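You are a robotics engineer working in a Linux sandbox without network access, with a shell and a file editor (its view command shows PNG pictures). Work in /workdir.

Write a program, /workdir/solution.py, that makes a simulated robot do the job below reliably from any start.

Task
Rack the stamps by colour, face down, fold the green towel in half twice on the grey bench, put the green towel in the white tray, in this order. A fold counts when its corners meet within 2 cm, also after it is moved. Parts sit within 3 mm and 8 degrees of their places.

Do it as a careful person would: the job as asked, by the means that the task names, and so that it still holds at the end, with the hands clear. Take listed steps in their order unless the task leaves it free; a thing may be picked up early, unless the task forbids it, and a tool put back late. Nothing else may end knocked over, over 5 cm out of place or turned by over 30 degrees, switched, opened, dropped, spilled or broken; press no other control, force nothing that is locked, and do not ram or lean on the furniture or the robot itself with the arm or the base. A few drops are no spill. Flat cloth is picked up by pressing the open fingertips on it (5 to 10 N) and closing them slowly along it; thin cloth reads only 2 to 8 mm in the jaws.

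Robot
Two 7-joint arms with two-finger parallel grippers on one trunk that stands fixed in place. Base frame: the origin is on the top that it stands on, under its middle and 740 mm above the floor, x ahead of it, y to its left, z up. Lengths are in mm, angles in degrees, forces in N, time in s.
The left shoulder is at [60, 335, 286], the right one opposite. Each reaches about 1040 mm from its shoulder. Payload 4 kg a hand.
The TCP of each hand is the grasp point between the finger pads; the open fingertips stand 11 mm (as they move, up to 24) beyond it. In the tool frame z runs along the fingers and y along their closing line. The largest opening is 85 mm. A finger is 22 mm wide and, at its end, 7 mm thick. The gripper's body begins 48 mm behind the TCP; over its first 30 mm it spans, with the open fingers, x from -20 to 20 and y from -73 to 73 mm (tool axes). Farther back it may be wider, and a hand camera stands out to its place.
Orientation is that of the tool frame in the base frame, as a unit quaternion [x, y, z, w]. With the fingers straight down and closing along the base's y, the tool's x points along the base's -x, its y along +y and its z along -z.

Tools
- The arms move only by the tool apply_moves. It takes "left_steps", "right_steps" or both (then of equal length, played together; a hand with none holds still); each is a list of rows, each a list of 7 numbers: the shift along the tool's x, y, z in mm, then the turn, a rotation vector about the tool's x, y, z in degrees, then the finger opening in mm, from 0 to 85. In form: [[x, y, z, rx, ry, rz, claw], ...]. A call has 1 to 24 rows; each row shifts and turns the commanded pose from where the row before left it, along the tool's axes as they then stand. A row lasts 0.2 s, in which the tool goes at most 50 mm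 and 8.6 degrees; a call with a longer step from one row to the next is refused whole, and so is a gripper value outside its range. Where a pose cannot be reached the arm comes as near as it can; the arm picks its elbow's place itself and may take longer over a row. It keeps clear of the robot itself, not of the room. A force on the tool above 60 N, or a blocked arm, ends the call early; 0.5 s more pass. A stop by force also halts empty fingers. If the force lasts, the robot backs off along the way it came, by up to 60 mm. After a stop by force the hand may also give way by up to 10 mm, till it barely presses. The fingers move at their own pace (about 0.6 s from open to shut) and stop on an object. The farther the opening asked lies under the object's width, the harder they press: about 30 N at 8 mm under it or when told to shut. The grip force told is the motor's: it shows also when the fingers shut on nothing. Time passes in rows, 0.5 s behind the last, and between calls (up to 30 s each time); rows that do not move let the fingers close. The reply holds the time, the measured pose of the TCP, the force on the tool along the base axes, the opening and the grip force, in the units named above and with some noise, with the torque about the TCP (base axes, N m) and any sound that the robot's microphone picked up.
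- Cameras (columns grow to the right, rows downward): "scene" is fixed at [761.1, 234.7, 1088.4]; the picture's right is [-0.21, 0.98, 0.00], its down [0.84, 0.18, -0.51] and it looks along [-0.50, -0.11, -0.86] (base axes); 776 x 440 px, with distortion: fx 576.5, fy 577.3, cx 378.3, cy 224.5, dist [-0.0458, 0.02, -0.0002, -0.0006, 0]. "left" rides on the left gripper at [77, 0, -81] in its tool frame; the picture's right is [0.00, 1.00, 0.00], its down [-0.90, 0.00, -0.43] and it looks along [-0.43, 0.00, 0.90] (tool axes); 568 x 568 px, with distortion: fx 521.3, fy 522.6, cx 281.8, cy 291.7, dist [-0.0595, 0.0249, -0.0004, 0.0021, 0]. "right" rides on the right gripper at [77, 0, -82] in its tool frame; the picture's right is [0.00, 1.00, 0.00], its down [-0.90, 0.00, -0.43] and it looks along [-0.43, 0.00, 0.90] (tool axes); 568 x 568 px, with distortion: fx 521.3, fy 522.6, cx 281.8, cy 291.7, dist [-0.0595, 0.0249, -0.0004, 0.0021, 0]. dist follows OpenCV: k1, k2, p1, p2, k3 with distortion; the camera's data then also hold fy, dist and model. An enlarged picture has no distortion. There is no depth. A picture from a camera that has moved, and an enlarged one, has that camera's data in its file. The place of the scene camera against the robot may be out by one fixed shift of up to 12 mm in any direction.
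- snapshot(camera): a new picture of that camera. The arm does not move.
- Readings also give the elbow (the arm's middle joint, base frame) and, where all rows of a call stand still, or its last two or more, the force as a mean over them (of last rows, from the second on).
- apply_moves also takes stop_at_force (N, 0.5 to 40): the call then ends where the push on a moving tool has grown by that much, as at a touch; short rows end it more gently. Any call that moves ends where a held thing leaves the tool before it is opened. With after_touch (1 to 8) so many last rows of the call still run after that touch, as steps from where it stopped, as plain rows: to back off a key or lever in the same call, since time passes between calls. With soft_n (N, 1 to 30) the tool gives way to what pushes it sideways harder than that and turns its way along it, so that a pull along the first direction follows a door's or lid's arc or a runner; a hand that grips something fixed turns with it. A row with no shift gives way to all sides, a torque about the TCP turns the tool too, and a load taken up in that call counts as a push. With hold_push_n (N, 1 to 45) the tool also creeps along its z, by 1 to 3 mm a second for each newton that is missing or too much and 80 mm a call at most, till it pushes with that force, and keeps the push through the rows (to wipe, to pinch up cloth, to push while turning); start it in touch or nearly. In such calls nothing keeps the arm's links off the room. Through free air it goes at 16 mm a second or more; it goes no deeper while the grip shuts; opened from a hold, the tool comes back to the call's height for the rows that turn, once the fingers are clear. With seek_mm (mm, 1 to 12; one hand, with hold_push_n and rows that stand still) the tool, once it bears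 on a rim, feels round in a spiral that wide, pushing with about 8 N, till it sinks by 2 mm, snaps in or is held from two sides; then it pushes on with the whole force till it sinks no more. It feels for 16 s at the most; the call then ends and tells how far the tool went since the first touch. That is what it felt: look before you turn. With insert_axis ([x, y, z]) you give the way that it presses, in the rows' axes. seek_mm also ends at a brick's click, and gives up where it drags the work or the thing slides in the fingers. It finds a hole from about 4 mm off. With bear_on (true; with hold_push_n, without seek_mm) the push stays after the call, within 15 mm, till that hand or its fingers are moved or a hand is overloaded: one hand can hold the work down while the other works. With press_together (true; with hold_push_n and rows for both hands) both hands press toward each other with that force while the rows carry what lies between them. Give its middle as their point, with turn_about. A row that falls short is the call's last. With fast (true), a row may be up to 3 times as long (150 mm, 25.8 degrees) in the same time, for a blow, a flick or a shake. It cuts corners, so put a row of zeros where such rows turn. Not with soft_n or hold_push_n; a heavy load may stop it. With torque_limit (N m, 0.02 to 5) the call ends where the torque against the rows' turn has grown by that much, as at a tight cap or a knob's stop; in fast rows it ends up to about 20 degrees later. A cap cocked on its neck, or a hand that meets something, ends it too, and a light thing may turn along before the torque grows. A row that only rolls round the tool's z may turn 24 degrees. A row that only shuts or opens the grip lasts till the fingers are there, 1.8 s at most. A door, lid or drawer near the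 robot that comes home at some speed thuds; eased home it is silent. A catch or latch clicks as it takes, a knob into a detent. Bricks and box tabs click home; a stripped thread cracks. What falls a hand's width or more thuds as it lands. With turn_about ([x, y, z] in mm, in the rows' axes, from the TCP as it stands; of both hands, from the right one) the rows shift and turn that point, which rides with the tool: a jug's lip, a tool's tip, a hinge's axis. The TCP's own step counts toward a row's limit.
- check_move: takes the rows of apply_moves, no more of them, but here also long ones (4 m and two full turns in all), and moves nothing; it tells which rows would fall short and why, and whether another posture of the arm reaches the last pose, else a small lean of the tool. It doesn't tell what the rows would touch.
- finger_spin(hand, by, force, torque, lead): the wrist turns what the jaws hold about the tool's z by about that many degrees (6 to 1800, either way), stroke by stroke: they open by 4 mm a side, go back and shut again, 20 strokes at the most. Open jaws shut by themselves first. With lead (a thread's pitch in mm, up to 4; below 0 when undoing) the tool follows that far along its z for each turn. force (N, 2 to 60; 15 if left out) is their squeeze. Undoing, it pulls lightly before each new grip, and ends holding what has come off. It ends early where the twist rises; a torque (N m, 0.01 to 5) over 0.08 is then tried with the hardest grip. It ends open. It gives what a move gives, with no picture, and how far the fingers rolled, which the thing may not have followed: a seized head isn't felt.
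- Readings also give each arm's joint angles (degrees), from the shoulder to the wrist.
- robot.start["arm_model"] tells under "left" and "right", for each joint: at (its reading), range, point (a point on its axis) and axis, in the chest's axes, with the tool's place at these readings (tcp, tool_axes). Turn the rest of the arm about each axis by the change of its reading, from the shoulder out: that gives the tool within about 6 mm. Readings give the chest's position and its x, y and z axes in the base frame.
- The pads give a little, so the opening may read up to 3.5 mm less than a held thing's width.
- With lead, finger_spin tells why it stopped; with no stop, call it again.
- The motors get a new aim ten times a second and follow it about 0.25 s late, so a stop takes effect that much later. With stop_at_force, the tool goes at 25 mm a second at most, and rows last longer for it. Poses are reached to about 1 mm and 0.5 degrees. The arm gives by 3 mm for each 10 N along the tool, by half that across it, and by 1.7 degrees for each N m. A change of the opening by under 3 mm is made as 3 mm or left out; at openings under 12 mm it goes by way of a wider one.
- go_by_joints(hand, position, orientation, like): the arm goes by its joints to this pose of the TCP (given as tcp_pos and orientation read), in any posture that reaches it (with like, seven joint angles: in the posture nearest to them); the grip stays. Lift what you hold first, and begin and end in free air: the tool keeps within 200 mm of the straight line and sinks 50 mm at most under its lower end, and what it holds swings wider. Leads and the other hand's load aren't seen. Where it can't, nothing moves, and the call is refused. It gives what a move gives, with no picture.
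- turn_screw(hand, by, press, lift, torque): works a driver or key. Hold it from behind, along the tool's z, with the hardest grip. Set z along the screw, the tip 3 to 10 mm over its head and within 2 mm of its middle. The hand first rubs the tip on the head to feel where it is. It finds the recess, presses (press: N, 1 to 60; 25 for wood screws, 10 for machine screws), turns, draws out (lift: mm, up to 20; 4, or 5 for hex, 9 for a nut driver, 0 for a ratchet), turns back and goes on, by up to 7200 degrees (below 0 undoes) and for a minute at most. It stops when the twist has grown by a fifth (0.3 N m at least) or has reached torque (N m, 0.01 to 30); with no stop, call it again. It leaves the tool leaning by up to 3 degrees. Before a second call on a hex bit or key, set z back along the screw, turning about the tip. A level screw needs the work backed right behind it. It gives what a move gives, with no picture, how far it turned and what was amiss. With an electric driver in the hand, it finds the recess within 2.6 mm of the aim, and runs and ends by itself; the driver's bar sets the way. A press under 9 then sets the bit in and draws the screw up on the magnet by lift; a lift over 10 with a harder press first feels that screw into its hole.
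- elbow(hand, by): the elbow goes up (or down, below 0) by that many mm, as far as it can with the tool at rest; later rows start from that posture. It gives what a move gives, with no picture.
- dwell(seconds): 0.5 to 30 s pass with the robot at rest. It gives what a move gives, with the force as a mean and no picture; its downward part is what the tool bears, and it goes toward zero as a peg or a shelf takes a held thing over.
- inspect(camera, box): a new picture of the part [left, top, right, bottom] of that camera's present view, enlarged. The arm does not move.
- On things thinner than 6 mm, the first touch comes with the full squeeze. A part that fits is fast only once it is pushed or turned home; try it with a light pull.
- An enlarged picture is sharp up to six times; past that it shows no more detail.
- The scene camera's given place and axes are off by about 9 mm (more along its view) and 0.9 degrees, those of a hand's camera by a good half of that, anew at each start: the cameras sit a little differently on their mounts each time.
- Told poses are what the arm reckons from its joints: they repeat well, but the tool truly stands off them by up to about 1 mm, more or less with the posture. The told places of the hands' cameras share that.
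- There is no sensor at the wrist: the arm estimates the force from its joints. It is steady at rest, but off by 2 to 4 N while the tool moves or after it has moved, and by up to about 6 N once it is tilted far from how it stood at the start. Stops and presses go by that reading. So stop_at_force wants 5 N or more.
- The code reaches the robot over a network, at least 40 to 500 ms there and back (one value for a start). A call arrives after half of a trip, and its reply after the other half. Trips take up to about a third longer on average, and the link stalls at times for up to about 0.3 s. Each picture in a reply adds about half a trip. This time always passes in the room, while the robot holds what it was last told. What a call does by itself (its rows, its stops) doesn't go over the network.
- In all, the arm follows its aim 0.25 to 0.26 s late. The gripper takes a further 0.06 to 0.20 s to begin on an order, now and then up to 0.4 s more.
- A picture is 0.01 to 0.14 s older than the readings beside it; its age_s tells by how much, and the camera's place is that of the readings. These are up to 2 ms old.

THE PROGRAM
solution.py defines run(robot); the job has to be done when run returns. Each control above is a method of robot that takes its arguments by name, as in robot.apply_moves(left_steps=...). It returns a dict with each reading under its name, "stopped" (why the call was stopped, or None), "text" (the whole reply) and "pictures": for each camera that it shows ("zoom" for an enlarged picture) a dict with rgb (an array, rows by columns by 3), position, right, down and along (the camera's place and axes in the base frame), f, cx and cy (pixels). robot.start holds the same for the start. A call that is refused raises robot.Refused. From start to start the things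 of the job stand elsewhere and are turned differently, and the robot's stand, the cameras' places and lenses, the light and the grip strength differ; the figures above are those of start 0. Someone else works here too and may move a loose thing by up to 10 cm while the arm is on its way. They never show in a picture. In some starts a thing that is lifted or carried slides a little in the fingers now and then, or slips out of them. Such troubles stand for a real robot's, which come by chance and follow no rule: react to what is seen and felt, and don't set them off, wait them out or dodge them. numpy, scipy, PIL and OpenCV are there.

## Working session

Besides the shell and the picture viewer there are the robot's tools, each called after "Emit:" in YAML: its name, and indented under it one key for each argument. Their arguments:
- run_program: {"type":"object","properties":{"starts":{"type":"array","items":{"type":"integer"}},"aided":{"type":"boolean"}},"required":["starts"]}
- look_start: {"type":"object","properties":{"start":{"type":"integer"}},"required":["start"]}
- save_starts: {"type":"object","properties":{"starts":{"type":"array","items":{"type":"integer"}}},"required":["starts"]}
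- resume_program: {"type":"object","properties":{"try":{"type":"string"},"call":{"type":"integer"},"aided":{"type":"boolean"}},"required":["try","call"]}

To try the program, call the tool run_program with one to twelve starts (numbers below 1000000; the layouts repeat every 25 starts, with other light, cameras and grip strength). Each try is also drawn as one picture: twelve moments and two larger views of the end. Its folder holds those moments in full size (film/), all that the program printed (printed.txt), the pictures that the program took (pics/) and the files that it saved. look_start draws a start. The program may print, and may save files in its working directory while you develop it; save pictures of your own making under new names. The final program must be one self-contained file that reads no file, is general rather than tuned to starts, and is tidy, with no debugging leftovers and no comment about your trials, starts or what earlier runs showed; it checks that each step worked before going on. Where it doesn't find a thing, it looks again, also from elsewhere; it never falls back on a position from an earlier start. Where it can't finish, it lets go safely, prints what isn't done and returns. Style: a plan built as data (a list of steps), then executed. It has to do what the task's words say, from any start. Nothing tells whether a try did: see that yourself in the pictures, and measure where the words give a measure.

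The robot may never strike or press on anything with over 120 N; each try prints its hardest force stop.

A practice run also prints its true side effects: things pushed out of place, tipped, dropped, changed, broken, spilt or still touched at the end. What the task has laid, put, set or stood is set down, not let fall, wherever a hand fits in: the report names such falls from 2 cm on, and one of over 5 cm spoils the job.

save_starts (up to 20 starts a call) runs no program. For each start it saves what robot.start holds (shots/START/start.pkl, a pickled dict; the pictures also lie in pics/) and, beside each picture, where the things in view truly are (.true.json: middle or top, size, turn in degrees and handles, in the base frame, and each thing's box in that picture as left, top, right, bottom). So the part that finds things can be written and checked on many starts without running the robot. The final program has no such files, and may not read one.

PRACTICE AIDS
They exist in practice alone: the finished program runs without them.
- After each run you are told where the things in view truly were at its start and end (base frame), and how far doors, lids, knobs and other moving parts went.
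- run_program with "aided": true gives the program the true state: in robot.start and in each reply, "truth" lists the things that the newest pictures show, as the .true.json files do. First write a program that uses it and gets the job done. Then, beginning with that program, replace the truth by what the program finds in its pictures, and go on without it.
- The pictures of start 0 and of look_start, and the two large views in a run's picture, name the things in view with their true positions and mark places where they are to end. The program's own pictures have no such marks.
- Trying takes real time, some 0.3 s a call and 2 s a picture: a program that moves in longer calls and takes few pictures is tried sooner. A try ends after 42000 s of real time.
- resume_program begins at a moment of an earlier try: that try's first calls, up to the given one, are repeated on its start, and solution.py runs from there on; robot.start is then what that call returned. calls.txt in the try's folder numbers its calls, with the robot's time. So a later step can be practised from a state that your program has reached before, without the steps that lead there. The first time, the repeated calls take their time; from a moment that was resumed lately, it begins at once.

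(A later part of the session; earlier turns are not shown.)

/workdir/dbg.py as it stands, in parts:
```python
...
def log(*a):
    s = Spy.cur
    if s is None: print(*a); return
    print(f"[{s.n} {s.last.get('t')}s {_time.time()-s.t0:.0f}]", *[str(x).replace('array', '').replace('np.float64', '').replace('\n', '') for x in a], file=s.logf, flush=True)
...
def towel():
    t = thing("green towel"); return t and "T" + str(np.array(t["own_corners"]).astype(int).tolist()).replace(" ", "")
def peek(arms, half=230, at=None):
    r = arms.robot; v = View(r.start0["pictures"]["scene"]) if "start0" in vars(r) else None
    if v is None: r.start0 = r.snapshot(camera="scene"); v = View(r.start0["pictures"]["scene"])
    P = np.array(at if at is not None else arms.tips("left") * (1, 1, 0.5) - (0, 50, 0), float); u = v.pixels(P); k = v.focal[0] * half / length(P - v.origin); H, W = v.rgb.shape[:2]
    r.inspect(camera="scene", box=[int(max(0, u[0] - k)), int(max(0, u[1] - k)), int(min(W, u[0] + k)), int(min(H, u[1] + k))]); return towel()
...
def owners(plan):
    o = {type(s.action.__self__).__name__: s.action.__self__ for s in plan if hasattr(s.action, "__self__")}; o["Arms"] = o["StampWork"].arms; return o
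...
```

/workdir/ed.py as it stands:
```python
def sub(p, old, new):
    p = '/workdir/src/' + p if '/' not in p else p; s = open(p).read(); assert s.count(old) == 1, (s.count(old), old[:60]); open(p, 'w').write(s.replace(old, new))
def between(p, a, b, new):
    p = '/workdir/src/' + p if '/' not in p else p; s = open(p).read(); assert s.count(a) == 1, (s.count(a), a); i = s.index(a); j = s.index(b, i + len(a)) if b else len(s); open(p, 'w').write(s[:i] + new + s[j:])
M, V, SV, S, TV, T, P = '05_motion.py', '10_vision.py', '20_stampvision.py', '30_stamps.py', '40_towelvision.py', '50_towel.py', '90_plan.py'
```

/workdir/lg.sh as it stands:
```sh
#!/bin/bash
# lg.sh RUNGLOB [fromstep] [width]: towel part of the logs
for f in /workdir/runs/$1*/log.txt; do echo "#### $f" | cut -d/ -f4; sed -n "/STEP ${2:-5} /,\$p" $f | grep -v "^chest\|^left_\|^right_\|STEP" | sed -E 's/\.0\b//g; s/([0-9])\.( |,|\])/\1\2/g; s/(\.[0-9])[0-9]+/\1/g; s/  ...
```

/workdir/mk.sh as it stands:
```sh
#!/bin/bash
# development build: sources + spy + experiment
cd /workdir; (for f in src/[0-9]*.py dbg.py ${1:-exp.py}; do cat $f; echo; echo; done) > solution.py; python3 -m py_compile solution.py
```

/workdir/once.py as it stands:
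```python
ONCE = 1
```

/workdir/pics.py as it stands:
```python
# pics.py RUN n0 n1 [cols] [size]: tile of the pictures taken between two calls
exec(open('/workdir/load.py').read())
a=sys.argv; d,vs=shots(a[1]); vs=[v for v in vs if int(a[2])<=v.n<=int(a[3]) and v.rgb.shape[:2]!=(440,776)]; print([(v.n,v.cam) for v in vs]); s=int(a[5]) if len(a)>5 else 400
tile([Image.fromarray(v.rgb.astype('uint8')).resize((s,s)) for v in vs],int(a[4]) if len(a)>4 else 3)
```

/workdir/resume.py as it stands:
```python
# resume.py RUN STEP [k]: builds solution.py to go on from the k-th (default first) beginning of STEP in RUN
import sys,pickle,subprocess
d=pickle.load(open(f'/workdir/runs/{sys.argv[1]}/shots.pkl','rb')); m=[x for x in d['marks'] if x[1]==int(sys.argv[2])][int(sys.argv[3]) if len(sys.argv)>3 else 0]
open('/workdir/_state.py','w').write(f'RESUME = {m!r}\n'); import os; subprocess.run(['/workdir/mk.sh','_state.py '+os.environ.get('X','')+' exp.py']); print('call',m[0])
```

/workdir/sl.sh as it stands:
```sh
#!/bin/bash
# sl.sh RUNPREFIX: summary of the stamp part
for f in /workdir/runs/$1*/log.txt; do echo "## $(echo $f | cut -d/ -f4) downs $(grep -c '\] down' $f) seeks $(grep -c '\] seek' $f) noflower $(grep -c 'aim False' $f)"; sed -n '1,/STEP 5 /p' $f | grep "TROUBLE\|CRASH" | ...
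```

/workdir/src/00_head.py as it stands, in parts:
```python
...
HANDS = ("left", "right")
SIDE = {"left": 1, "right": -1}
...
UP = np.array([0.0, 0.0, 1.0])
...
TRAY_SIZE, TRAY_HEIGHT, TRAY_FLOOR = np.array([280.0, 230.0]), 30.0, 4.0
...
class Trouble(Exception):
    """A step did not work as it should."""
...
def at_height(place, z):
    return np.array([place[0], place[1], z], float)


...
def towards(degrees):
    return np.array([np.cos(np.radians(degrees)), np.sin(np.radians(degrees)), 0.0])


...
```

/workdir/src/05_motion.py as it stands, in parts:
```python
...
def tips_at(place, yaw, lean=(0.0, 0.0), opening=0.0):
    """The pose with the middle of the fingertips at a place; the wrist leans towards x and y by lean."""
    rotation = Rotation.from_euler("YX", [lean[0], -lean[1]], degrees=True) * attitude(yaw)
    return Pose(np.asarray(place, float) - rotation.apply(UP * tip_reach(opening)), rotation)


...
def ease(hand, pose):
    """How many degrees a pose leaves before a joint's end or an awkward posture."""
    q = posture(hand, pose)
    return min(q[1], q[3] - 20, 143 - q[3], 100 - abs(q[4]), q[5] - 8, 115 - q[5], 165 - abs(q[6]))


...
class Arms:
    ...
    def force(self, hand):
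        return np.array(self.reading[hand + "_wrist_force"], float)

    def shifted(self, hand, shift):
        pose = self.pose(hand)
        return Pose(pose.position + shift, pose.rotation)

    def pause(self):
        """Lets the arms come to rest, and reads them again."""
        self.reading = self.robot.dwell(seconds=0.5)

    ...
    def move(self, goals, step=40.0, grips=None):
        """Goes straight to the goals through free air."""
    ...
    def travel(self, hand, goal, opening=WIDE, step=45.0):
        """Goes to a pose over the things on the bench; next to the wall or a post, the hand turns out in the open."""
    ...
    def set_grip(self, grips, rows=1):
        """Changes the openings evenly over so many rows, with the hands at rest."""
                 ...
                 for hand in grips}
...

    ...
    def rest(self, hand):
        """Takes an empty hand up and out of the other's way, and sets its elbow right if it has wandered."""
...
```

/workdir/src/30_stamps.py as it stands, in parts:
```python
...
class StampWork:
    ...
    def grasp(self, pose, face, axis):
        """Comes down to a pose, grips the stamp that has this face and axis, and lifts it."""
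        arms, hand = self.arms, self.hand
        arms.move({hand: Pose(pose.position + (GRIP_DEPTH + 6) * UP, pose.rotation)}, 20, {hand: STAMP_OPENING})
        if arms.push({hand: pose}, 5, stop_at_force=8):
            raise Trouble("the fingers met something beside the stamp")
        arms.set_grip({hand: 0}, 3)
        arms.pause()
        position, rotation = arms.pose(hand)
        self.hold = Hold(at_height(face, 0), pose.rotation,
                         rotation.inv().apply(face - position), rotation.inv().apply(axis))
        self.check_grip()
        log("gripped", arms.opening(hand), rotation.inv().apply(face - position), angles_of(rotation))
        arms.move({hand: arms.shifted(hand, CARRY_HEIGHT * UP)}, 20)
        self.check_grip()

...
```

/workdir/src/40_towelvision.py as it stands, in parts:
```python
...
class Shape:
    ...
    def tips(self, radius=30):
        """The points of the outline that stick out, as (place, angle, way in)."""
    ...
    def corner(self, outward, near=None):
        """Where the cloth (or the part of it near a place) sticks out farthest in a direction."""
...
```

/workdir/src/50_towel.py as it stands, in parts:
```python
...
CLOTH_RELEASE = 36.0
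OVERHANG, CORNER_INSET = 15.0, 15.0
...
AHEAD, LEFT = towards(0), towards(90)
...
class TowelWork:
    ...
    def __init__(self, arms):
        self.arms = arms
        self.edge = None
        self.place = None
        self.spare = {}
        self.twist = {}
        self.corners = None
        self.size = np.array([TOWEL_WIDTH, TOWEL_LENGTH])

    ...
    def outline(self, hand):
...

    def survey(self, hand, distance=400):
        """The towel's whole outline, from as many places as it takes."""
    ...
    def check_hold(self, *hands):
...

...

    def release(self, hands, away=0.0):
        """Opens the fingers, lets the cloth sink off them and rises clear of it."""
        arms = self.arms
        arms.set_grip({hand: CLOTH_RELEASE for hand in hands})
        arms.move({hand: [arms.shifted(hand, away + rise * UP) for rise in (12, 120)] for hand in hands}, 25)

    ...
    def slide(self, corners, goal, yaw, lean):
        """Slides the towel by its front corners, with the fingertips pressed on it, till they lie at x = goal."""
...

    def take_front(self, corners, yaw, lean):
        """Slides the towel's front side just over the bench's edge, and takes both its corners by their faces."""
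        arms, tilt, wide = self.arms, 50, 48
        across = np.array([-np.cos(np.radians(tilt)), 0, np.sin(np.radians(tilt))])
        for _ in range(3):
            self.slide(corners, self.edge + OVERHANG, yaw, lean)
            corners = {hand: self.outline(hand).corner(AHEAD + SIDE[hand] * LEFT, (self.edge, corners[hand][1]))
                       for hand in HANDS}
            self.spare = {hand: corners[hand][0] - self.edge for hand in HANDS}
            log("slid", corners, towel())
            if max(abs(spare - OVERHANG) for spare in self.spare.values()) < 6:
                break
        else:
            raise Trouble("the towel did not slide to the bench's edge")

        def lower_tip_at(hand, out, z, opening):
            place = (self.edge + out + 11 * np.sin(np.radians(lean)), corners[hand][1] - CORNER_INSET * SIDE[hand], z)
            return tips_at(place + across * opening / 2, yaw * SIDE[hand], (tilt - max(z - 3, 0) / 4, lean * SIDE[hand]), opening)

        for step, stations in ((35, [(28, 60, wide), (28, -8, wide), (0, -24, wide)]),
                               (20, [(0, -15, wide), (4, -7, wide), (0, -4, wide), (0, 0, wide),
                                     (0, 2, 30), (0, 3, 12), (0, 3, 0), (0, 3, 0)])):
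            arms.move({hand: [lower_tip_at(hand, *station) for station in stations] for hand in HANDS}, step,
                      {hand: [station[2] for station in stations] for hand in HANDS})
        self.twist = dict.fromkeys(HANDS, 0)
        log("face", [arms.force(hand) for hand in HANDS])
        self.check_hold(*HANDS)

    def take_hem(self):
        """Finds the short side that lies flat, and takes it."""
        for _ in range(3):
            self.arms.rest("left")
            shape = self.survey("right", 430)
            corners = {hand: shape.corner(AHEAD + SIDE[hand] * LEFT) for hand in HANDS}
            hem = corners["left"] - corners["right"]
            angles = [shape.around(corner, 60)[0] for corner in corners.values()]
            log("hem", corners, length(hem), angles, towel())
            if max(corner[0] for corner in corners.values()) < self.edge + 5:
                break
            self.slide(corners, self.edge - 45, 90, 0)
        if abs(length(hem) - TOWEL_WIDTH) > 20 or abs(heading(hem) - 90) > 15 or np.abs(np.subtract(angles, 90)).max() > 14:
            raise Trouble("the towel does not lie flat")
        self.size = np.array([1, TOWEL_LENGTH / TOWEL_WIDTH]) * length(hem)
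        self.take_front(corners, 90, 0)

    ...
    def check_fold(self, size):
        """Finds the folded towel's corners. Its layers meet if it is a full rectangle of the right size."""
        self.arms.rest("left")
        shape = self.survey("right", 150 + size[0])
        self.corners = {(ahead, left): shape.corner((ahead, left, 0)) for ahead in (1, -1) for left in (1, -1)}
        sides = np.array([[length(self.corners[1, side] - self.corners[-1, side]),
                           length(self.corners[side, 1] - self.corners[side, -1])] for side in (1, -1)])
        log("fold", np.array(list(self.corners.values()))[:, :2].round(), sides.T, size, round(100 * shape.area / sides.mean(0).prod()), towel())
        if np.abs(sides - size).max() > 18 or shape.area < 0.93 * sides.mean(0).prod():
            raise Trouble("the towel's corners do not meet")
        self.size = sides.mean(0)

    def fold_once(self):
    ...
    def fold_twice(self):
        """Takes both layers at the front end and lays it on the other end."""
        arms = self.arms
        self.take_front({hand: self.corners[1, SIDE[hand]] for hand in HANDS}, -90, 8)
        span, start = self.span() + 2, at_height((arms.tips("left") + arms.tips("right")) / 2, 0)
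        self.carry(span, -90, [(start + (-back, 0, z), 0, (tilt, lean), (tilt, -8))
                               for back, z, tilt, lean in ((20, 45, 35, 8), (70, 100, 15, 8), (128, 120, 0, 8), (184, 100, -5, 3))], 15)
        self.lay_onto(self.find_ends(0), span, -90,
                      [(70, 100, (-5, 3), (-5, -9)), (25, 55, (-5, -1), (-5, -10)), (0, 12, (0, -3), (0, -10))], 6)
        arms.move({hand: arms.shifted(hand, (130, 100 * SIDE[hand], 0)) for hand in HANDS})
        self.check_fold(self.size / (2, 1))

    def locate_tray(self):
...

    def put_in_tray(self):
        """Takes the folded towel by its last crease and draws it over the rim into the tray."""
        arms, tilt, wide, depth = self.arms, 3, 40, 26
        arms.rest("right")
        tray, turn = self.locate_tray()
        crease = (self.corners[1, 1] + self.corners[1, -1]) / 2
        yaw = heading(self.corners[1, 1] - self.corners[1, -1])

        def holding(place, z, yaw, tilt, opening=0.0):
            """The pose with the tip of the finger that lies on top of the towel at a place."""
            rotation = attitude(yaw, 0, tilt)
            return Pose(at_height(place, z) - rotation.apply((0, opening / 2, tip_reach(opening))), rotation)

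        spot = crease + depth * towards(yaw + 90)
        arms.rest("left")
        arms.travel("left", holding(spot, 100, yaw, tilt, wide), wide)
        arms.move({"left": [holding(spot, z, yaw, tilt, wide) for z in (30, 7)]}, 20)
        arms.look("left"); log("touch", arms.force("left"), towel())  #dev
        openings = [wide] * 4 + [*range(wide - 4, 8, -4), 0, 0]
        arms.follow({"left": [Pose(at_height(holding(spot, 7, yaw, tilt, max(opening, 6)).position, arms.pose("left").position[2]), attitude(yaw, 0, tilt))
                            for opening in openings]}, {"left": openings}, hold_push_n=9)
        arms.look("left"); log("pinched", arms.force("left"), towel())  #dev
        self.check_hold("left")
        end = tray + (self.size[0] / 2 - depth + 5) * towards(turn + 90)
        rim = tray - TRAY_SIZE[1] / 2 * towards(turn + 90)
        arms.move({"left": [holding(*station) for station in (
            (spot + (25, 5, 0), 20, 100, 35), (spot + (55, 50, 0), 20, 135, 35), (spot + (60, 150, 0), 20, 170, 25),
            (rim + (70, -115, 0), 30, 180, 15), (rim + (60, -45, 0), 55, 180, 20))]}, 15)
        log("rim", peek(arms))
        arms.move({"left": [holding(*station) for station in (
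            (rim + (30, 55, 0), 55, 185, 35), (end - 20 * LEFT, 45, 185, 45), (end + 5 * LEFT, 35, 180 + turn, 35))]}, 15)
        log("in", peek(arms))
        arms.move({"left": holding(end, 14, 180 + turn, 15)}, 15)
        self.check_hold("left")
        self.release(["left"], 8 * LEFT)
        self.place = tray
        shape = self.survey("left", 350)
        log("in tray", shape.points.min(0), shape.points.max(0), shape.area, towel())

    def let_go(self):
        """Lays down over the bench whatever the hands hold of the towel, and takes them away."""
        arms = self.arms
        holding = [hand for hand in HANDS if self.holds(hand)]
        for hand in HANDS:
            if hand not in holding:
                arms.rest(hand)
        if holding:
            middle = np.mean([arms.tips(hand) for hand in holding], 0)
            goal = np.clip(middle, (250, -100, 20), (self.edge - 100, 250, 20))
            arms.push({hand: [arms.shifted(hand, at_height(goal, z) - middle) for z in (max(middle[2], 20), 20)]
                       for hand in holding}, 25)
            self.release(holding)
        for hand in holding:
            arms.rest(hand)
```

View /workdir/view/a.png

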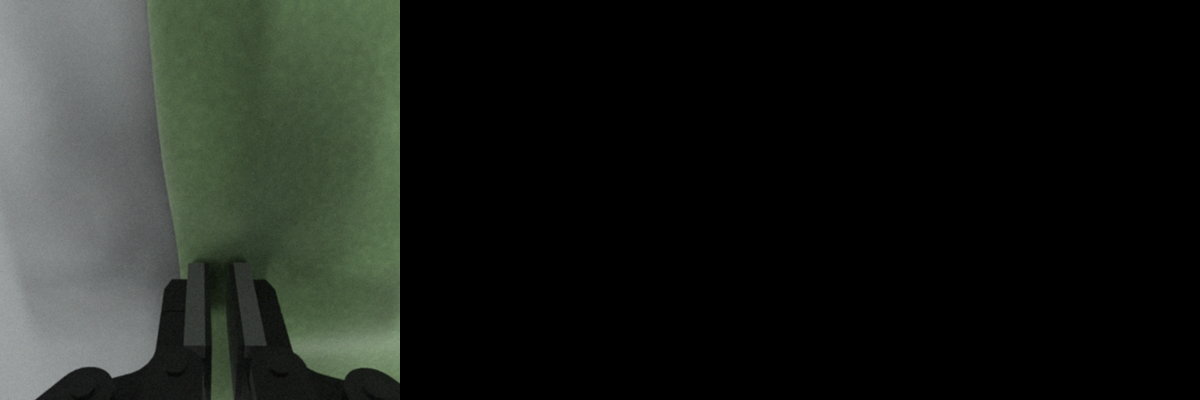

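```bash
cd /workdir
python3 - <<'E'
exec(open('ed.py').read())
between(T, '    def take_front', '    def take_hem', '''    def slide_out(self, corners, yaw, lean):
        """Slides the towel's front side just over the bench's edge; tells along y where to take its corners."""
        for _ in range(3):
            self.slide(corners, self.edge + OVERHANG, yaw, lean)
            corners = {hand: self.outline(hand).corner(AHEAD + SIDE[hand] * LEFT, (self.edge, corners[hand][1]))
                       for hand in HANDS}
            self.spare = {hand: corners[hand][0] - self.edge for hand in HANDS}
            log("slid", corners, towel())
            if max(abs(spare - OVERHANG) for spare in self.spare.values()) < 6:
                return {hand: corners[hand][1] - CORNER_INSET * SIDE[hand] for hand in HANDS}
        raise Trouble("the towel did not slide to the bench's edge")

    def take_faces(self, places, yaw, lean):
        """Takes the cloth that sticks out over the bench's edge by its faces; the lower finger sweeps it up."""
        arms, tilt, wide = self.arms, 50, 48
        across = np.array([-np.cos(np.radians(tilt)), 0, np.sin(np.radians(tilt))])

        def lower_tip_at(hand, out, z, opening):
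            place = (self.edge + out + 11 * np.sin(np.radians(lean)), places[hand], z)
            return tips_at(place + across * opening / 2, yaw * SIDE[hand], (tilt - max(z - 3, 0) / 4, lean * SIDE[hand]), opening)

        for step, stations in ((35, [(28, 60, wide), (28, -8, wide), (0, -24, wide)]),
                               (20, [(0, -15, wide), (4, -7, wide), (0, -4, wide), (0, 0, wide),
                                     (0, 2, 30), (0, 3, 12), (0, 3, 0), (0, 3, 0)])):
            arms.move({hand: [lower_tip_at(hand, *station) for station in stations] for hand in places}, step,
                      {hand: [station[2] for station in stations] for hand in places})
        self.twist = dict.fromkeys(HANDS, 0)
        log("face", [arms.force(hand) for hand in places])
        self.check_hold(*places)

''')
sub(T, "self.take_front(corners, 90, 0)", "self.take_faces(self.slide_out(corners, 90, 0), 90, 0)")
sub(T, "self.take_front({hand: self.corners[1, SIDE[hand]] for hand in HANDS}, -90, 8)", "self.take_faces(self.slide_out(self.front, -90, 8), -90, 8)")
sub(T, "        self.corners = None\n", "        self.front = {}\n")
s=open('src/'+T).read().replace('self.corners','corners'); open('src/'+T,'w').write(s)
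sub(T, "        self.size = sides.mean(0)\n", "        self.size, self.front = sides.mean(0), {hand: corners[1, SIDE[hand]] for hand in HANDS}\n")
between(T, '    def put_in_tray', '    def let_go', '''    def put_in_tray(self):
        """Takes the folded towel by the middle of its last crease and draws it over the rim into the tray."""
        arms = self.arms
        middle = np.mean(list(self.slide_out(self.front, -90, 8).values()))
        arms.move({hand: arms.shifted(hand, (0, 100 * SIDE[hand], 30)) for hand in HANDS})
        arms.rest("right")
        tray, turn = self.locate_tray()
        arms.travel("left", tips_at((self.edge, middle, 130), 90, (10, 0)), 48)
        self.take_faces({"left": middle}, 90, 0)
        log("gripped", peek(arms))

        def holding(place, course, tilt):
            """The pose that draws the towel on a course; close to the shoulder, the wrist leans away from it."""
            poses = [tips_at(place, course + 90, tilt * towards(course)[:2] + (more, 0)) for more in range(0, 40, 5)]
            return max(poses, key=lambda pose: min(ease("left", pose), 4))

        start, along = at_height(arms.tips("left"), 0), towards(turn + 90)
        rim, end = tray - TRAY_SIZE[1] / 2 * along, tray + (self.size[0] / 2 - OVERHANG - 8) * along
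        arms.move({"left": [holding(*station) for station in (
            (start + (8, 0, 25), 0, 45), (start + (18, 45, 35), 20, 40), (start + (5, 115, 35), 55, 35),
            (start + (-45, 180, 35), 90, 30), (rim + (85, -115, 35), 110, 25), (rim + (35, -45, 55), 115, 25))]}, 15)
        log("rim", peek(arms))
        arms.move({"left": [holding(*station) for station in (
            (rim + (-5, 55, 55), 105, 35), (end + (-5, -20, 45), 92 + turn, 45), (end + (0, 3, 35), 90 + turn, 45))]}, 15)
        log("in", peek(arms))
        arms.move({"left": holding(end + (TRAY_FLOOR + 14) * UP, 90 + turn, 25)}, 15)
        self.check_hold("left")
        self.release(["left"], 6 * along, 24)
        self.place = tray
        shape = self.survey("left", 350)
        log("in tray", shape.points.min(0), shape.points.max(0), shape.area, towel())

''')
sub(T, "def release(self, hands, away=0.0):", "def release(self, hands, away=0.0, opening=CLOTH_RELEASE):")
sub(T, "arms.set_grip({hand: CLOTH_RELEASE for hand in hands})", "arms.set_grip({hand: opening for hand in hands})")
E
cat > x1.py <<'E'
def prepare(robot, arms, plan):
    t = owners(plan)["TowelWork"]; t.front = {hand: t.corners[1, SIDE[hand]] for hand in HANDS}
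E
X="once.py x1.py" python3 resume.py 033_start118 11
```

```text
call 390
```

Emit:
resume_program:
  try: "033_start118"
  call: 390
  aided: true

```text
start 118: the program ran to its end; ended at 848 s after 43 calls; force stops 0; side effects: none; picture: runs/036_start118/film.png
truly, at the start (base frame, mm): red clay stamp middle [265.0, -38.0, 25.0], turned -86.0 degrees; orange clay stamp middle [240.0, -220.0, 25.0], turned 74.0 degrees; yellow clay stamp middle [371.0, -77.0, 25.0], turned -107.0 degrees; green clay stamp middle [179.0, -42.0, 25.0], turned -139.0 degrees; blue clay stamp middle [220.0, -168.0, 25.0], turned -106.0 degrees; purple clay stamp middle [335.0, -133.0, 25.0], turned 101.0 degrees; pink clay stamp middle [292.0, -298.0, 25.0], turned 121.0 degrees; white clay stamp middle [196.0, -345.0, 25.0], turned -14.0 degrees; black clay stamp middle [274.0, -137.0, 25.0], turned -11.0 degrees; green towel middle [160.0, 160.0, 19.0], its own corners [[250.0, 249.0, 1.0], [161.0, 201.0, 1.0], [11.0, 178.0, 1.0], [166.0, 1.0, 1.0]], 30% lying open; towel tray top [250.0, 510.0, 4.0], turned 90.0 degrees
truly, at the end (base frame, mm): black clay stamp middle [185.0, -126.0, 33.0], turned -11.0 degrees; green towel middle [250.0, 515.0, 9.0], its own corners [[150.0, 450.0, 5.0], [158.0, 450.0, 18.0], [153.0, 445.0, 14.0], [158.0, 445.0, 6.0]], 26% lying open; grey bench top [100.0, 150.0, 0.0], turned 90.0 degrees; towel tray top [250.0, 510.0, 4.0], turned 90.0 degrees; white tray middle [250.0, 510.0, 15.0], turned 90.0 degrees
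```

```bash
cd /workdir; ./lg.sh 036 11 260; python3 pics.py 036_start118 410 500
```

```text
036_start118
393 [ease] left 3 4 [275 124 31] [37 31 0 139 -51 8 -77]
401 slid {'left': ([463.8, 140.8, 0 ]), 'right': ([458.0, -52.5, 0 ])} T[[317,146,1],[322,142,17],[318,146,8],[315,138,2]]
408 slid {'left': ([464.3, 141.3, 0 ]), 'right': ([461.8, -52.8, 0 ])} T[[317,144,1],[323,140,17],[318,143,8],[315,135,2]]
415 tray (([259, 501, 0]), 0) (([251, 512, 0]), 0)
416 elbow left [18.3, 12.1, 48.1]
418 [ease] left 6 8 [478 44 24] [24 84 0 25 -20 116 65]
420 face [([-3 , -1.3, 1.5])]
420 hold [12.4]
422 gripped T[[318,143,1],[327,138,17],[320,142,8],[316,134,2]]
425 rim T[[218,230,1],[222,234,14],[220,227,8],[227,227,2]]
427 in T[[150,455,5],[158,455,19],[153,450,13],[158,450,6]]
428 hold [4]
433 in tray [150 442 0] [355 598 0] 30776 T[[150,450,5],[158,450,18],[153,445,14],[158,445,6]]
[(415, 'left'), (422, 'scene'), (425, 'scene'), (427, 'scene'), (433, 'left')]
```

View /workdir/view/a.png

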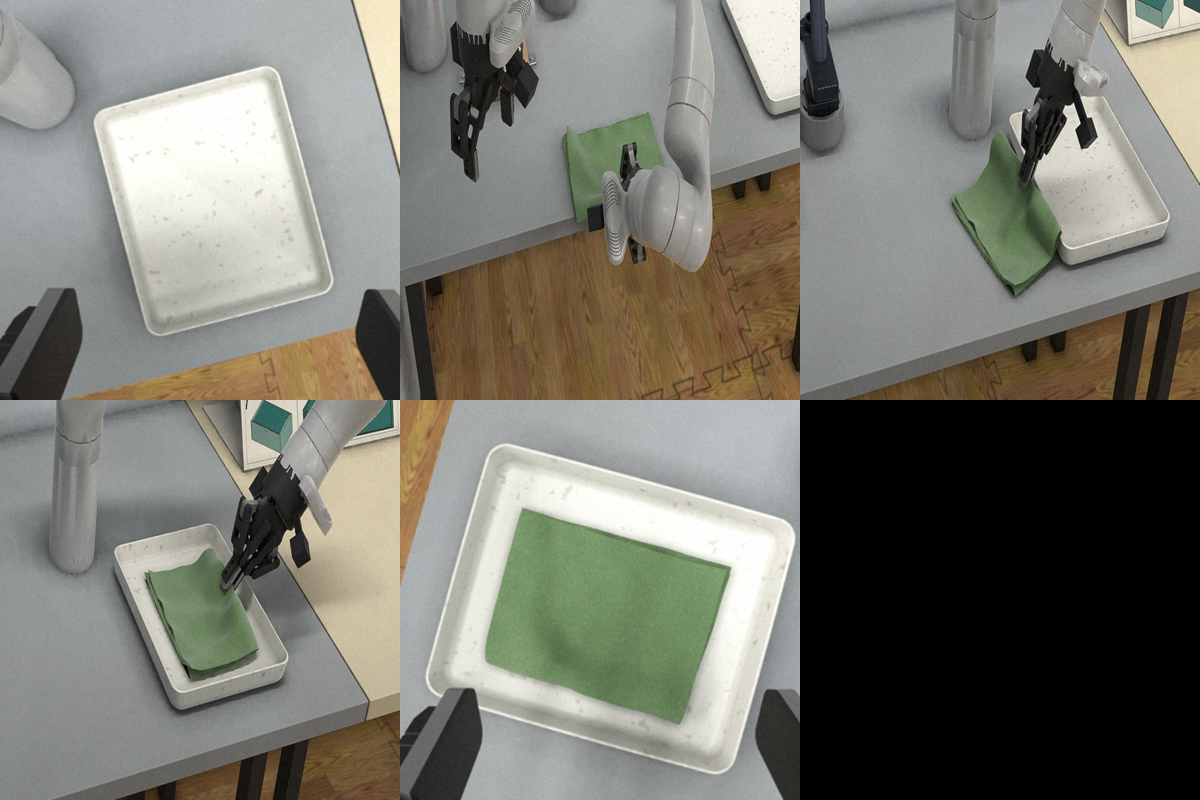

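```bash
cd /workdir
python3 - <<'E'
exec(open('ed.py').read())
sub(T, "        self.twist = dict.fromkeys(HANDS, 0)\n", "        arms.pause()\n        self.twist = dict.fromkeys(HANDS, 0)\n")
E
cp -r src src_good1; ./mk.sh
```

```text
(no output)
```

Emit:
run_program:
  starts: [100,101,102,103,104,121,122,123]
  aided: true

```text
start 100: the program ran to its end; ended at 1019 s after 509 calls; force stops 0; side effects: none; picture: runs/037_start100/film.png
truly, at the start (base frame, mm): red clay stamp middle [395.0, -86.0, 25.0], turned 113.0 degrees; orange clay stamp middle [279.0, -161.0, 25.0], turned 35.0 degrees; yellow clay stamp middle [425.0, -265.0, 25.0], turned 19.0 degrees; green clay stamp middle [268.0, -88.0, 25.0], turned 104.0 degrees; blue clay stamp middle [289.0, -46.0, 25.0], turned -169.0 degrees; purple clay stamp middle [270.0, -237.0, 25.0], turned -82.0 degrees; pink clay stamp middle [353.0, -228.0, 25.0], turned -128.0 degrees; white clay stamp middle [188.0, -277.0, 25.0], turned -42.0 degrees; black clay stamp middle [217.0, 8.0, 25.0], turned 40.0 degrees; green towel middle [178.0, 152.0, 19.0], its own corners [[239.0, 262.0, 1.0], [172.0, 189.0, 1.0], [37.0, 133.0, 14.0], [115.0, 54.0, 1.0]], 22% lying open; towel tray top [250.0, 510.0, 4.0], turned 90.0 degrees; white tray middle [250.0, 510.0, 15.0], turned 90.0 degrees
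truly, at the end (base frame, mm): red clay stamp middle [96.0, -213.0, 33.0], turned 68.0 degrees; orange clay stamp middle [95.0, -170.0, 33.0], turned 35.0 degrees; yellow clay stamp middle [96.0, -125.0, 33.0], turned 34.0 degrees; green clay stamp middle [140.0, -213.0, 33.0], turned 134.0 degrees; blue clay stamp middle [140.0, -169.0, 33.0], turned -169.0 degrees; purple clay stamp middle [140.0, -125.0, 33.0], turned -82.0 degrees; pink clay stamp middle [184.0, -215.0, 33.0], turned -129.0 degrees; white clay stamp middle [184.0, -170.0, 33.0], turned -41.0 degrees; black clay stamp middle [184.0, -127.0, 33.0], turned 130.0 degrees; green towel middle [263.0, 82.0, 5.0], its own corners [[239.0, 300.0, 25.0], [345.0, 188.0, 17.0], [258.0, -140.0, 1.0], [415.0, -23.0, 10.0]], 55% lying open; grey bench top [100.0, 150.0, 0.0], turned 90.0 degrees; towel tray top [250.0, 510.0, 4.0], turned 90.0 degrees; white tray middle [250.0, 510.0, 15.0], turned 90.0 degrees
draw the towel out by a corner: the towel's tip is no longer where it was
take the towel by a short side: no free corner of the towel is to be seen
take the towel's flat side: the towel does not lie flat
take the towel by a short side: no free corner of the towel is to be seen

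start 101: the program ran to its end; ended at 704 s after 388 calls; force stops 0; side effects: none; picture: runs/037_start101/film.png
truly, at the start (base frame, mm): red clay stamp middle [403.0, -49.0, 25.0], turned 134.0 degrees; orange clay stamp middle [259.0, -208.0, 25.0], turned 92.0 degrees; yellow clay stamp middle [366.0, 11.0, 25.0], turned 42.0 degrees; green clay stamp middle [241.0, -1.0, 25.0], turned 2.0 degrees; blue clay stamp middle [218.0, -195.0, 25.0], turned 61.0 degrees; purple clay stamp middle [208.0, -254.0, 25.0], turned -117.0 degrees; pink clay stamp middle [372.0, -186.0, 25.0], turned 98.0 degrees; white clay stamp middle [261.0, -287.0, 25.0], turned -95.0 degrees; black clay stamp middle [304.0, -25.0, 25.0], turned -47.0 degrees; green towel middle [219.0, 165.0, 16.0], its own corners [[335.0, 195.0, 1.0], [240.0, 190.0, 1.0], [84.0, 241.0, 1.0], [115.0, 91.0, 1.0]], 25% lying open; grey bench top [100.0, 150.0, 0.0], turned 90.0 degrees; towel tray top [250.0, 510.0, 4.0], turned 90.0 degrees
truly, at the end (base frame, mm): red clay stamp middle [96.0, -214.0, 33.0], turned 89.0 degrees; orange clay stamp middle [96.0, -169.0, 33.0], turned 107.0 degrees; yellow clay stamp middle [96.0, -126.0, 33.0], turned 42.0 degrees; green clay stamp middle [140.0, -214.0, 33.0], turned 107.0 degrees; blue clay stamp middle [140.0, -171.0, 33.0], turned 60.0 degrees; purple clay stamp middle [139.0, -126.0, 33.0], turned -133.0 degrees; pink clay stamp middle [183.0, -214.0, 33.0], turned 98.0 degrees; white clay stamp middle [183.0, -170.0, 33.0], turned -80.0 degrees; black clay stamp middle [184.0, -126.0, 33.0], turned -137.0 degrees; green towel middle [244.0, 49.0, 11.0], its own corners [[296.0, 194.0, 6.0], [308.0, -61.0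, 1.0], [258.0, 142.0, 1.0], [374.0, 92.0, 8.0]], 31% lying open; grey bench top [100.0, 150.0, 0.0], turned 90.0 degrees; towel tray top [250.0, 510.0, 4.0], turned 90.0 degrees; white tray middle [250.0, 510.0, 15.0], turned 90.0 degrees
take the towel's flat side: the towel does not lie flat
take the towel's flat side: the towel does not lie flat

start 102: the program ran to its end; ended at 870 s after 402 calls; force stops 0; side effects: none; picture: runs/037_start102/film.png
truly, at the start (base frame, mm): red clay stamp middle [369.0, -4.0, 25.0], turned -71.0 degrees; orange clay stamp middle [207.0, -250.0, 25.0], turned -179.0 degrees; yellow clay stamp middle [292.0, -328.0, 25.0], turned 81.0 degrees; green clay stamp middle [294.0, -66.0, 25.0], turned 174.0 degrees; blue clay stamp middle [223.0, -165.0, 25.0], turned 61.0 degrees; purple clay stamp middle [262.0, -270.0, 25.0], turned 137.0 degrees; pink clay stamp middle [315.0, -395.0, 25.0], turned 68.0 degrees; white clay stamp middle [346.0, -260.0, 25.0], turned -18.0 degrees; black clay stamp middle [242.0, -42.0, 25.0], turned -14.0 degrees; green towel middle [132.0, 188.0, 20.0], its own corners [[221.0, 278.0, 1.0], [135.0, 227.0, 1.0], [-5.0, 208.0, 1.0], [129.0, 86.0, 1.0]], 26% lying open; towel tray top [250.0, 510.0, 4.0], turned 90.0 degrees
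truly, at the end (base frame, mm): red clay stamp middle [96.0, -214.0, 33.0], turned -131.0 degrees; orange clay stamp middle [96.0, -170.0, 33.0], turned -164.0 degrees; yellow clay stamp middle [95.0, -126.0, 33.0], turned 96.0 degrees; green clay stamp middle [140.0, -214.0, 33.0], turned -78.0 degrees; blue clay stamp middle [140.0, -169.0, 33.0], turned 61.0 degrees; purple clay stamp middle [140.0, -126.0, 33.0], turned 123.0 degrees; pink clay stamp middle [183.0, -214.0, 33.0], turned -52.0 degrees; white clay stamp middle [184.0, -170.0, 33.0], turned -49.0 degrees; black clay stamp middle [184.0, -126.0, 33.0], turned 0.0 degrees; green towel middle [256.0, 89.0, 5.0], its own corners [[249.0, -141.0, 6.0], [427.0, 29.0, 17.0], [222.0, 314.0, 1.0], [350.0, 193.0, 1.0]], 54% lying open; grey bench top [100.0, 150.0, 0.0], turned 90.0 degrees; towel tray top [250.0, 510.0, 4.0], turned 90.0 degrees; white tray middle [250.0, 510.0, 15.0], turned 90.0 degrees
take the towel by a short side: stopped in row 3 (left hand): the held thing left the tool; the commanded pose is now the measured one
take the towel by a short side: stopped in row 3 (left hand): the held thing left the tool; the commanded pose is now the measured one

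start 103: the program ran to its end; ended at 1065 s after 522 calls; force stops 0; side effects: none; picture: runs/037_start103/film.png
truly, at the start (base frame, mm): red clay stamp middle [371.0, -33.0, 25.0], turned -100.0 degrees; orange clay stamp middle [188.0, -270.0, 25.0], turned -143.0 degrees; yellow clay stamp middle [309.0, -105.0, 25.0], turned -118.0 degrees; green clay stamp middle [246.0, 41.0, 25.0], turned -135.0 degrees; blue clay stamp middle [248.0, -111.0, 25.0], turned 21.0 degrees; purple clay stamp middle [346.0, -204.0, 25.0], turned 56.0 degrees; pink clay stamp middle [338.0, -391.0, 25.0], turned 59.0 degrees; white clay stamp middle [240.0, -380.0, 25.0], turned -108.0 degrees; black clay stamp middle [242.0, -228.0, 25.0], turned -169.0 degrees; green towel middle [134.0, 170.0, 21.0], its own corners [[207.0, 275.0, 1.0], [110.0, 201.0, 2.0], [-6.0, 146.0, 15.0], [120.0, 37.0, 1.0]], 25% lying open; towel tray top [250.0, 510.0, 4.0], turned 90.0 degrees
truly, at the end (base frame, mm): orange clay stamp middle [97.0, -170.0, 33.0], turned -128.0 degrees; yellow clay stamp middle [96.0, -127.0, 33.0], turned -133.0 degrees; blue clay stamp middle [140.0, -171.0, 33.0], turned 35.0 degrees; purple clay stamp middle [140.0, -126.0, 33.0], turned 56.0 degrees; green towel middle [248.0, 519.0, 8.0], its own corners [[155.0, 446.0, 13.0], [154.0, 451.0, 8.0], [152.0, 454.0, 7.0], [158.0, 452.0, 18.0]], 26% lying open; grey bench top [100.0, 150.0, 0.0], turned 90.0 degrees; towel tray top [250.0, 510.0, 4.0], turned 90.0 degrees; white tray middle [250.0, 510.0, 15.0], turned 90.0 degrees
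take the towel's flat side: the towel does not lie flat
spread the towel: stopped in row 12 (left hand): the held thing left the tool; the commanded pose is now the measured one

start 104: the program ran to its end; ended at 880 s after 473 calls; force stops 0; side effects: none; picture: runs/037_start104/film.png
truly, at the start (base frame, mm): red clay stamp middle [376.0, 11.0, 25.0], turned 13.0 degrees; orange clay stamp middle [278.0, -166.0, 25.0], turned 81.0 degrees; yellow clay stamp middle [414.0, -240.0, 25.0], turned -143.0 degrees; green clay stamp middle [301.0, -48.0, 25.0], turned -25.0 degrees; blue clay stamp middle [180.0, -37.0, 25.0], turned -168.0 degrees; purple clay stamp middle [266.0, -259.0, 25.0], turned -41.0 degrees; pink clay stamp middle [355.0, -328.0, 25.0], turned 160.0 degrees; white clay stamp middle [366.0, -237.0, 25.0], turned 83.0 degrees; black clay stamp middle [362.0, -69.0, 25.0], turned 8.0 degrees; green towel middle [213.0, 193.0, 18.0], its own corners [[280.0, 289.0, 1.0], [213.0, 219.0, 1.0], [74.0, 160.0, 1.0], [266.0, 92.0, 1.0]], 24% lying open; grey bench top [100.0, 150.0, 0.0], turned 90.0 degrees; towel tray top [250.0, 510.0, 4.0], turned 90.0 degrees
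truly, at the end (base frame, mm): red clay stamp middle [96.0, -214.0, 33.0], turned -47.0 degrees; orange clay stamp middle [96.0, -170.0, 33.0], turned 81.0 degrees; yellow clay stamp middle [96.0, -127.0, 33.0], turned -143.0 degrees; green clay stamp middle [140.0, -215.0, 33.0], turned 81.0 degrees; blue clay stamp middle [140.0, -170.0, 33.0], turned -152.0 degrees; purple clay stamp middle [140.0, -127.0, 33.0], turned -56.0 degrees; pink clay stamp middle [184.0, -214.0, 33.0], turned 54.0 degrees; white clay stamp middle [183.0, -170.0, 33.0], turned 98.0 degrees; black clay stamp middle [184.0, -126.0, 33.0], turned 8.0 degrees; green towel middle [240.0, 516.0, 8.0], its own corners [[151.0, 440.0, 15.0], [142.0, 449.0, 11.0], [143.0, 453.0, 9.0], [157.0, 450.0, 18.0]], 26% lying open; grey bench top [100.0, 150.0, 0.0], turned 90.0 degrees; towel tray top [250.0, 510.0, 4.0], turned 90.0 degrees; white tray middle [250.0, 510.0, 15.0], turned 90.0 degrees
take the towel by a short side: stopped in row 3 (left hand): the held thing left the tool; the commanded pose is now the measured one

start 121: the program ran to its end; ended at 860 s after 460 calls; force stops 0; side effects: none; picture: runs/037_start121/film.png
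truly, at the start (base frame, mm): red clay stamp middle [410.0, -84.0, 25.0], turned -36.0 degrees; orange clay stamp middle [145.0, -282.0, 25.0], turned -45.0 degrees; yellow clay stamp middle [307.0, -147.0, 25.0], turned 100.0 degrees; green clay stamp middle [289.0, 38.0, 25.0], turned 37.0 degrees; blue clay stamp middle [261.0, -91.0, 25.0], turned -178.0 degrees; purple clay stamp middle [381.0, -168.0, 25.0], turned 79.0 degrees; pink clay stamp middle [321.0, -191.0, 25.0], turned -23.0 degrees; white clay stamp middle [264.0, -372.0, 25.0], turned 63.0 degrees; black clay stamp middle [218.0, 12.0, 25.0], turned 117.0 degrees; green towel middle [202.0, 169.0, 18.0], its own corners [[317.0, 224.0, 1.0], [219.0, 210.0, 1.0], [53.0, 237.0, 1.0], [157.0, 105.0, 31.0]], 23% lying open; towel tray top [250.0, 510.0, 4.0], turned 90.0 degrees
truly, at the end (base frame, mm): red clay stamp middle [96.0, -213.0, 33.0], turned -81.0 degrees; orange clay stamp middle [96.0, -169.0, 33.0], turned -90.0 degrees; yellow clay stamp middle [97.0, -126.0, 33.0], turned 86.0 degrees; green clay stamp middle [140.0, -213.0, 33.0], turned 37.0 degrees; blue clay stamp middle [140.0, -169.0, 33.0], turned -164.0 degrees; purple clay stamp middle [140.0, -126.0, 33.0], turned 79.0 degrees; pink clay stamp middle [185.0, -213.0, 33.0], turned -23.0 degrees; white clay stamp middle [184.0, -169.0, 33.0], turned -57.0 degrees; black clay stamp middle [184.0, -125.0, 33.0], turned 118.0 degrees; green towel middle [261.0, 74.0, 11.0], its own corners [[397.0, 176.0, 13.0], [320.0, 99.0, 18.0], [286.0, -70.0, 1.0], [285.0, 187.0, 2.0]], 35% lying open; grey bench top [100.0, 150.0, 0.0], turned 90.0 degrees; towel tray top [250.0, 510.0, 4.0], turned 90.0 degrees; white tray middle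 [250.0, 510.0, 15.0], turned 90.0 degrees
take the towel's flat side: the towel does not lie flat
take the towel by a short side: the hands do not hold opposite corners of the towel
take the towel's flat side: the towel does not lie flat

start 122: the program ran to its end; ended at 717 s after 371 calls; force stops 0; side effects: none; picture: runs/037_start122/film.png
truly, at the start (base frame, mm): red clay stamp middle [392.0, -22.0, 25.0], turned -122.0 degrees; orange clay stamp middle [311.0, -103.0, 25.0], turned 100.0 degrees; yellow clay stamp middle [399.0, -126.0, 25.0], turned -128.0 degrees; green clay stamp middle [267.0, -31.0, 25.0], turned -154.0 degrees; blue clay stamp middle [230.0, -119.0, 25.0], turned 37.0 degrees; purple clay stamp middle [333.0, -192.0, 25.0], turned 126.0 degrees; pink clay stamp middle [383.0, -203.0, 25.0], turned -155.0 degrees; white clay stamp middle [386.0, -246.0, 25.0], turned -172.0 degrees; black clay stamp middle [366.0, 53.0, 25.0], turned 178.0 degrees; green towel middle [169.0, 193.0, 20.0], its own corners [[220.0, 310.0, 2.0], [157.0, 240.0, 1.0], [21.0, 177.0, 1.0], [184.0, 107.0, 1.0]], 25% lying open; white tray middle [250.0, 510.0, 15.0], turned 90.0 degrees
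truly, at the end (base frame, mm): red clay stamp middle [96.0, -214.0, 33.0], turned 178.0 degrees; orange clay stamp middle [96.0, -170.0, 33.0], turned 116.0 degrees; yellow clay stamp middle [97.0, -126.0, 33.0], turned -128.0 degrees; green clay stamp middle [140.0, -214.0, 33.0], turned 176.0 degrees; blue clay stamp middle [141.0, -170.0, 33.0], turned 37.0 degrees; purple clay stamp middle [140.0, -125.0, 33.0], turned 111.0 degrees; pink clay stamp middle [184.0, -214.0, 33.0], turned -141.0 degrees; white clay stamp middle [185.0, -170.0, 33.0], turned 98.0 degrees; black clay stamp middle [184.0, -125.0, 33.0], turned -92.0 degrees; green towel middle [249.0, 47.0, 9.0], its own corners [[253.0, -137.0, 1.0], [340.0, -28.0, 1.0], [261.0, 279.0, 3.0], [394.0, 105.0, 1.0]], 39% lying open; grey bench top [100.0, 150.0, 0.0], turned 90.0 degrees; towel tray top [250.0, 510.0, 4.0], turned 90.0 degrees; white tray middle [250.0, 510.0, 15.0], turned 90.0 degrees
take the towel by a short side: stopped in row 2 (left hand): the held thing left the tool; the commanded pose is now the measured one
take the towel by a short side: stopped in row 3 (left hand): the held thing left the tool; the commanded pose is now the measured one

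start 123: the program ran to its end; ended at 775 s after 472 calls; force stops 0; side effects: none; picture: runs/037_start123/film.png
truly, at the start (base frame, mm): red clay stamp middle [351.0, -158.0, 25.0], turned -69.0 degrees; orange clay stamp middle [220.0, -210.0, 25.0], turned 61.0 degrees; yellow clay stamp middle [417.0, -212.0, 25.0], turned -64.0 degrees; green clay stamp middle [269.0, -57.0, 25.0], turned 89.0 degrees; blue clay stamp middle [220.0, -122.0, 25.0], turned -149.0 degrees; purple clay stamp middle [190.0, -291.0, 25.0], turned -124.0 degrees; pink clay stamp middle [390.0, -310.0, 25.0], turned 10.0 degrees; white clay stamp middle [227.0, -375.0, 25.0], turned -78.0 degrees; black clay stamp middle [371.0, -51.0, 25.0], turned -7.0 degrees; green towel middle [124.0, 187.0, 24.0], its own corners [[227.0, 241.0, 1.0], [111.0, 231.0, 2.0], [23.0, 242.0, 10.0], [91.0, 47.0, 1.0]], 26% lying open; towel tray top [250.0, 510.0, 4.0], turned 90.0 degrees
truly, at the end (base frame, mm): red clay stamp middle [97.0, -214.0, 33.0], turned -24.0 degrees; orange clay stamp middle [97.0, -170.0, 33.0], turned 61.0 degrees; yellow clay stamp middle [96.0, -126.0, 33.0], turned -64.0 degrees; green clay stamp middle [140.0, -213.0, 33.0], turned -166.0 degrees; blue clay stamp middle [141.0, -170.0, 33.0], turned -134.0 degrees; purple clay stamp middle [140.0, -126.0, 33.0], turned -140.0 degrees; pink clay stamp middle [184.0, -213.0, 33.0], turned -91.0 degrees; white clay stamp middle [184.0, -170.0, 33.0], turned 179.0 degrees; black clay stamp middle [184.0, -127.0, 33.0], turned -7.0 degrees; green towel middle [248.0, 519.0, 9.0], its own corners [[152.0, 456.0, 8.0], [159.0, 458.0, 15.0], [159.0, 440.0, 10.0], [148.0, 454.0, 10.0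]], 27% lying open; grey bench top [100.0, 150.0, 0.0], turned 90.0 degrees; towel tray top [250.0, 510.0, 4.0], turned 90.0 degrees; white tray middle [250.0, 510.0, 15.0], turned 90.0 degrees
```

```bash
cd /workdir; ./sl.sh 037 600; grep -H "CRASH" runs/037*/log.txt | cut -c1-900
```

```text
## 037_start100 downs 12 seeks 0 noflower 0
## 037_start101 downs 10 seeks 0 noflower 0
## 037_start102 downs 9 seeks 0 noflower 0
## 037_start103 downs 10 seeks 0 noflower 0
## 037_start104 downs 9 seeks 0 noflower 0
## 037_start121 downs 9 seeks 0 noflower 0
## 037_start122 downs 9 seeks 0 noflower 0
## 037_start123 downs 13 seeks 0 noflower 0
```

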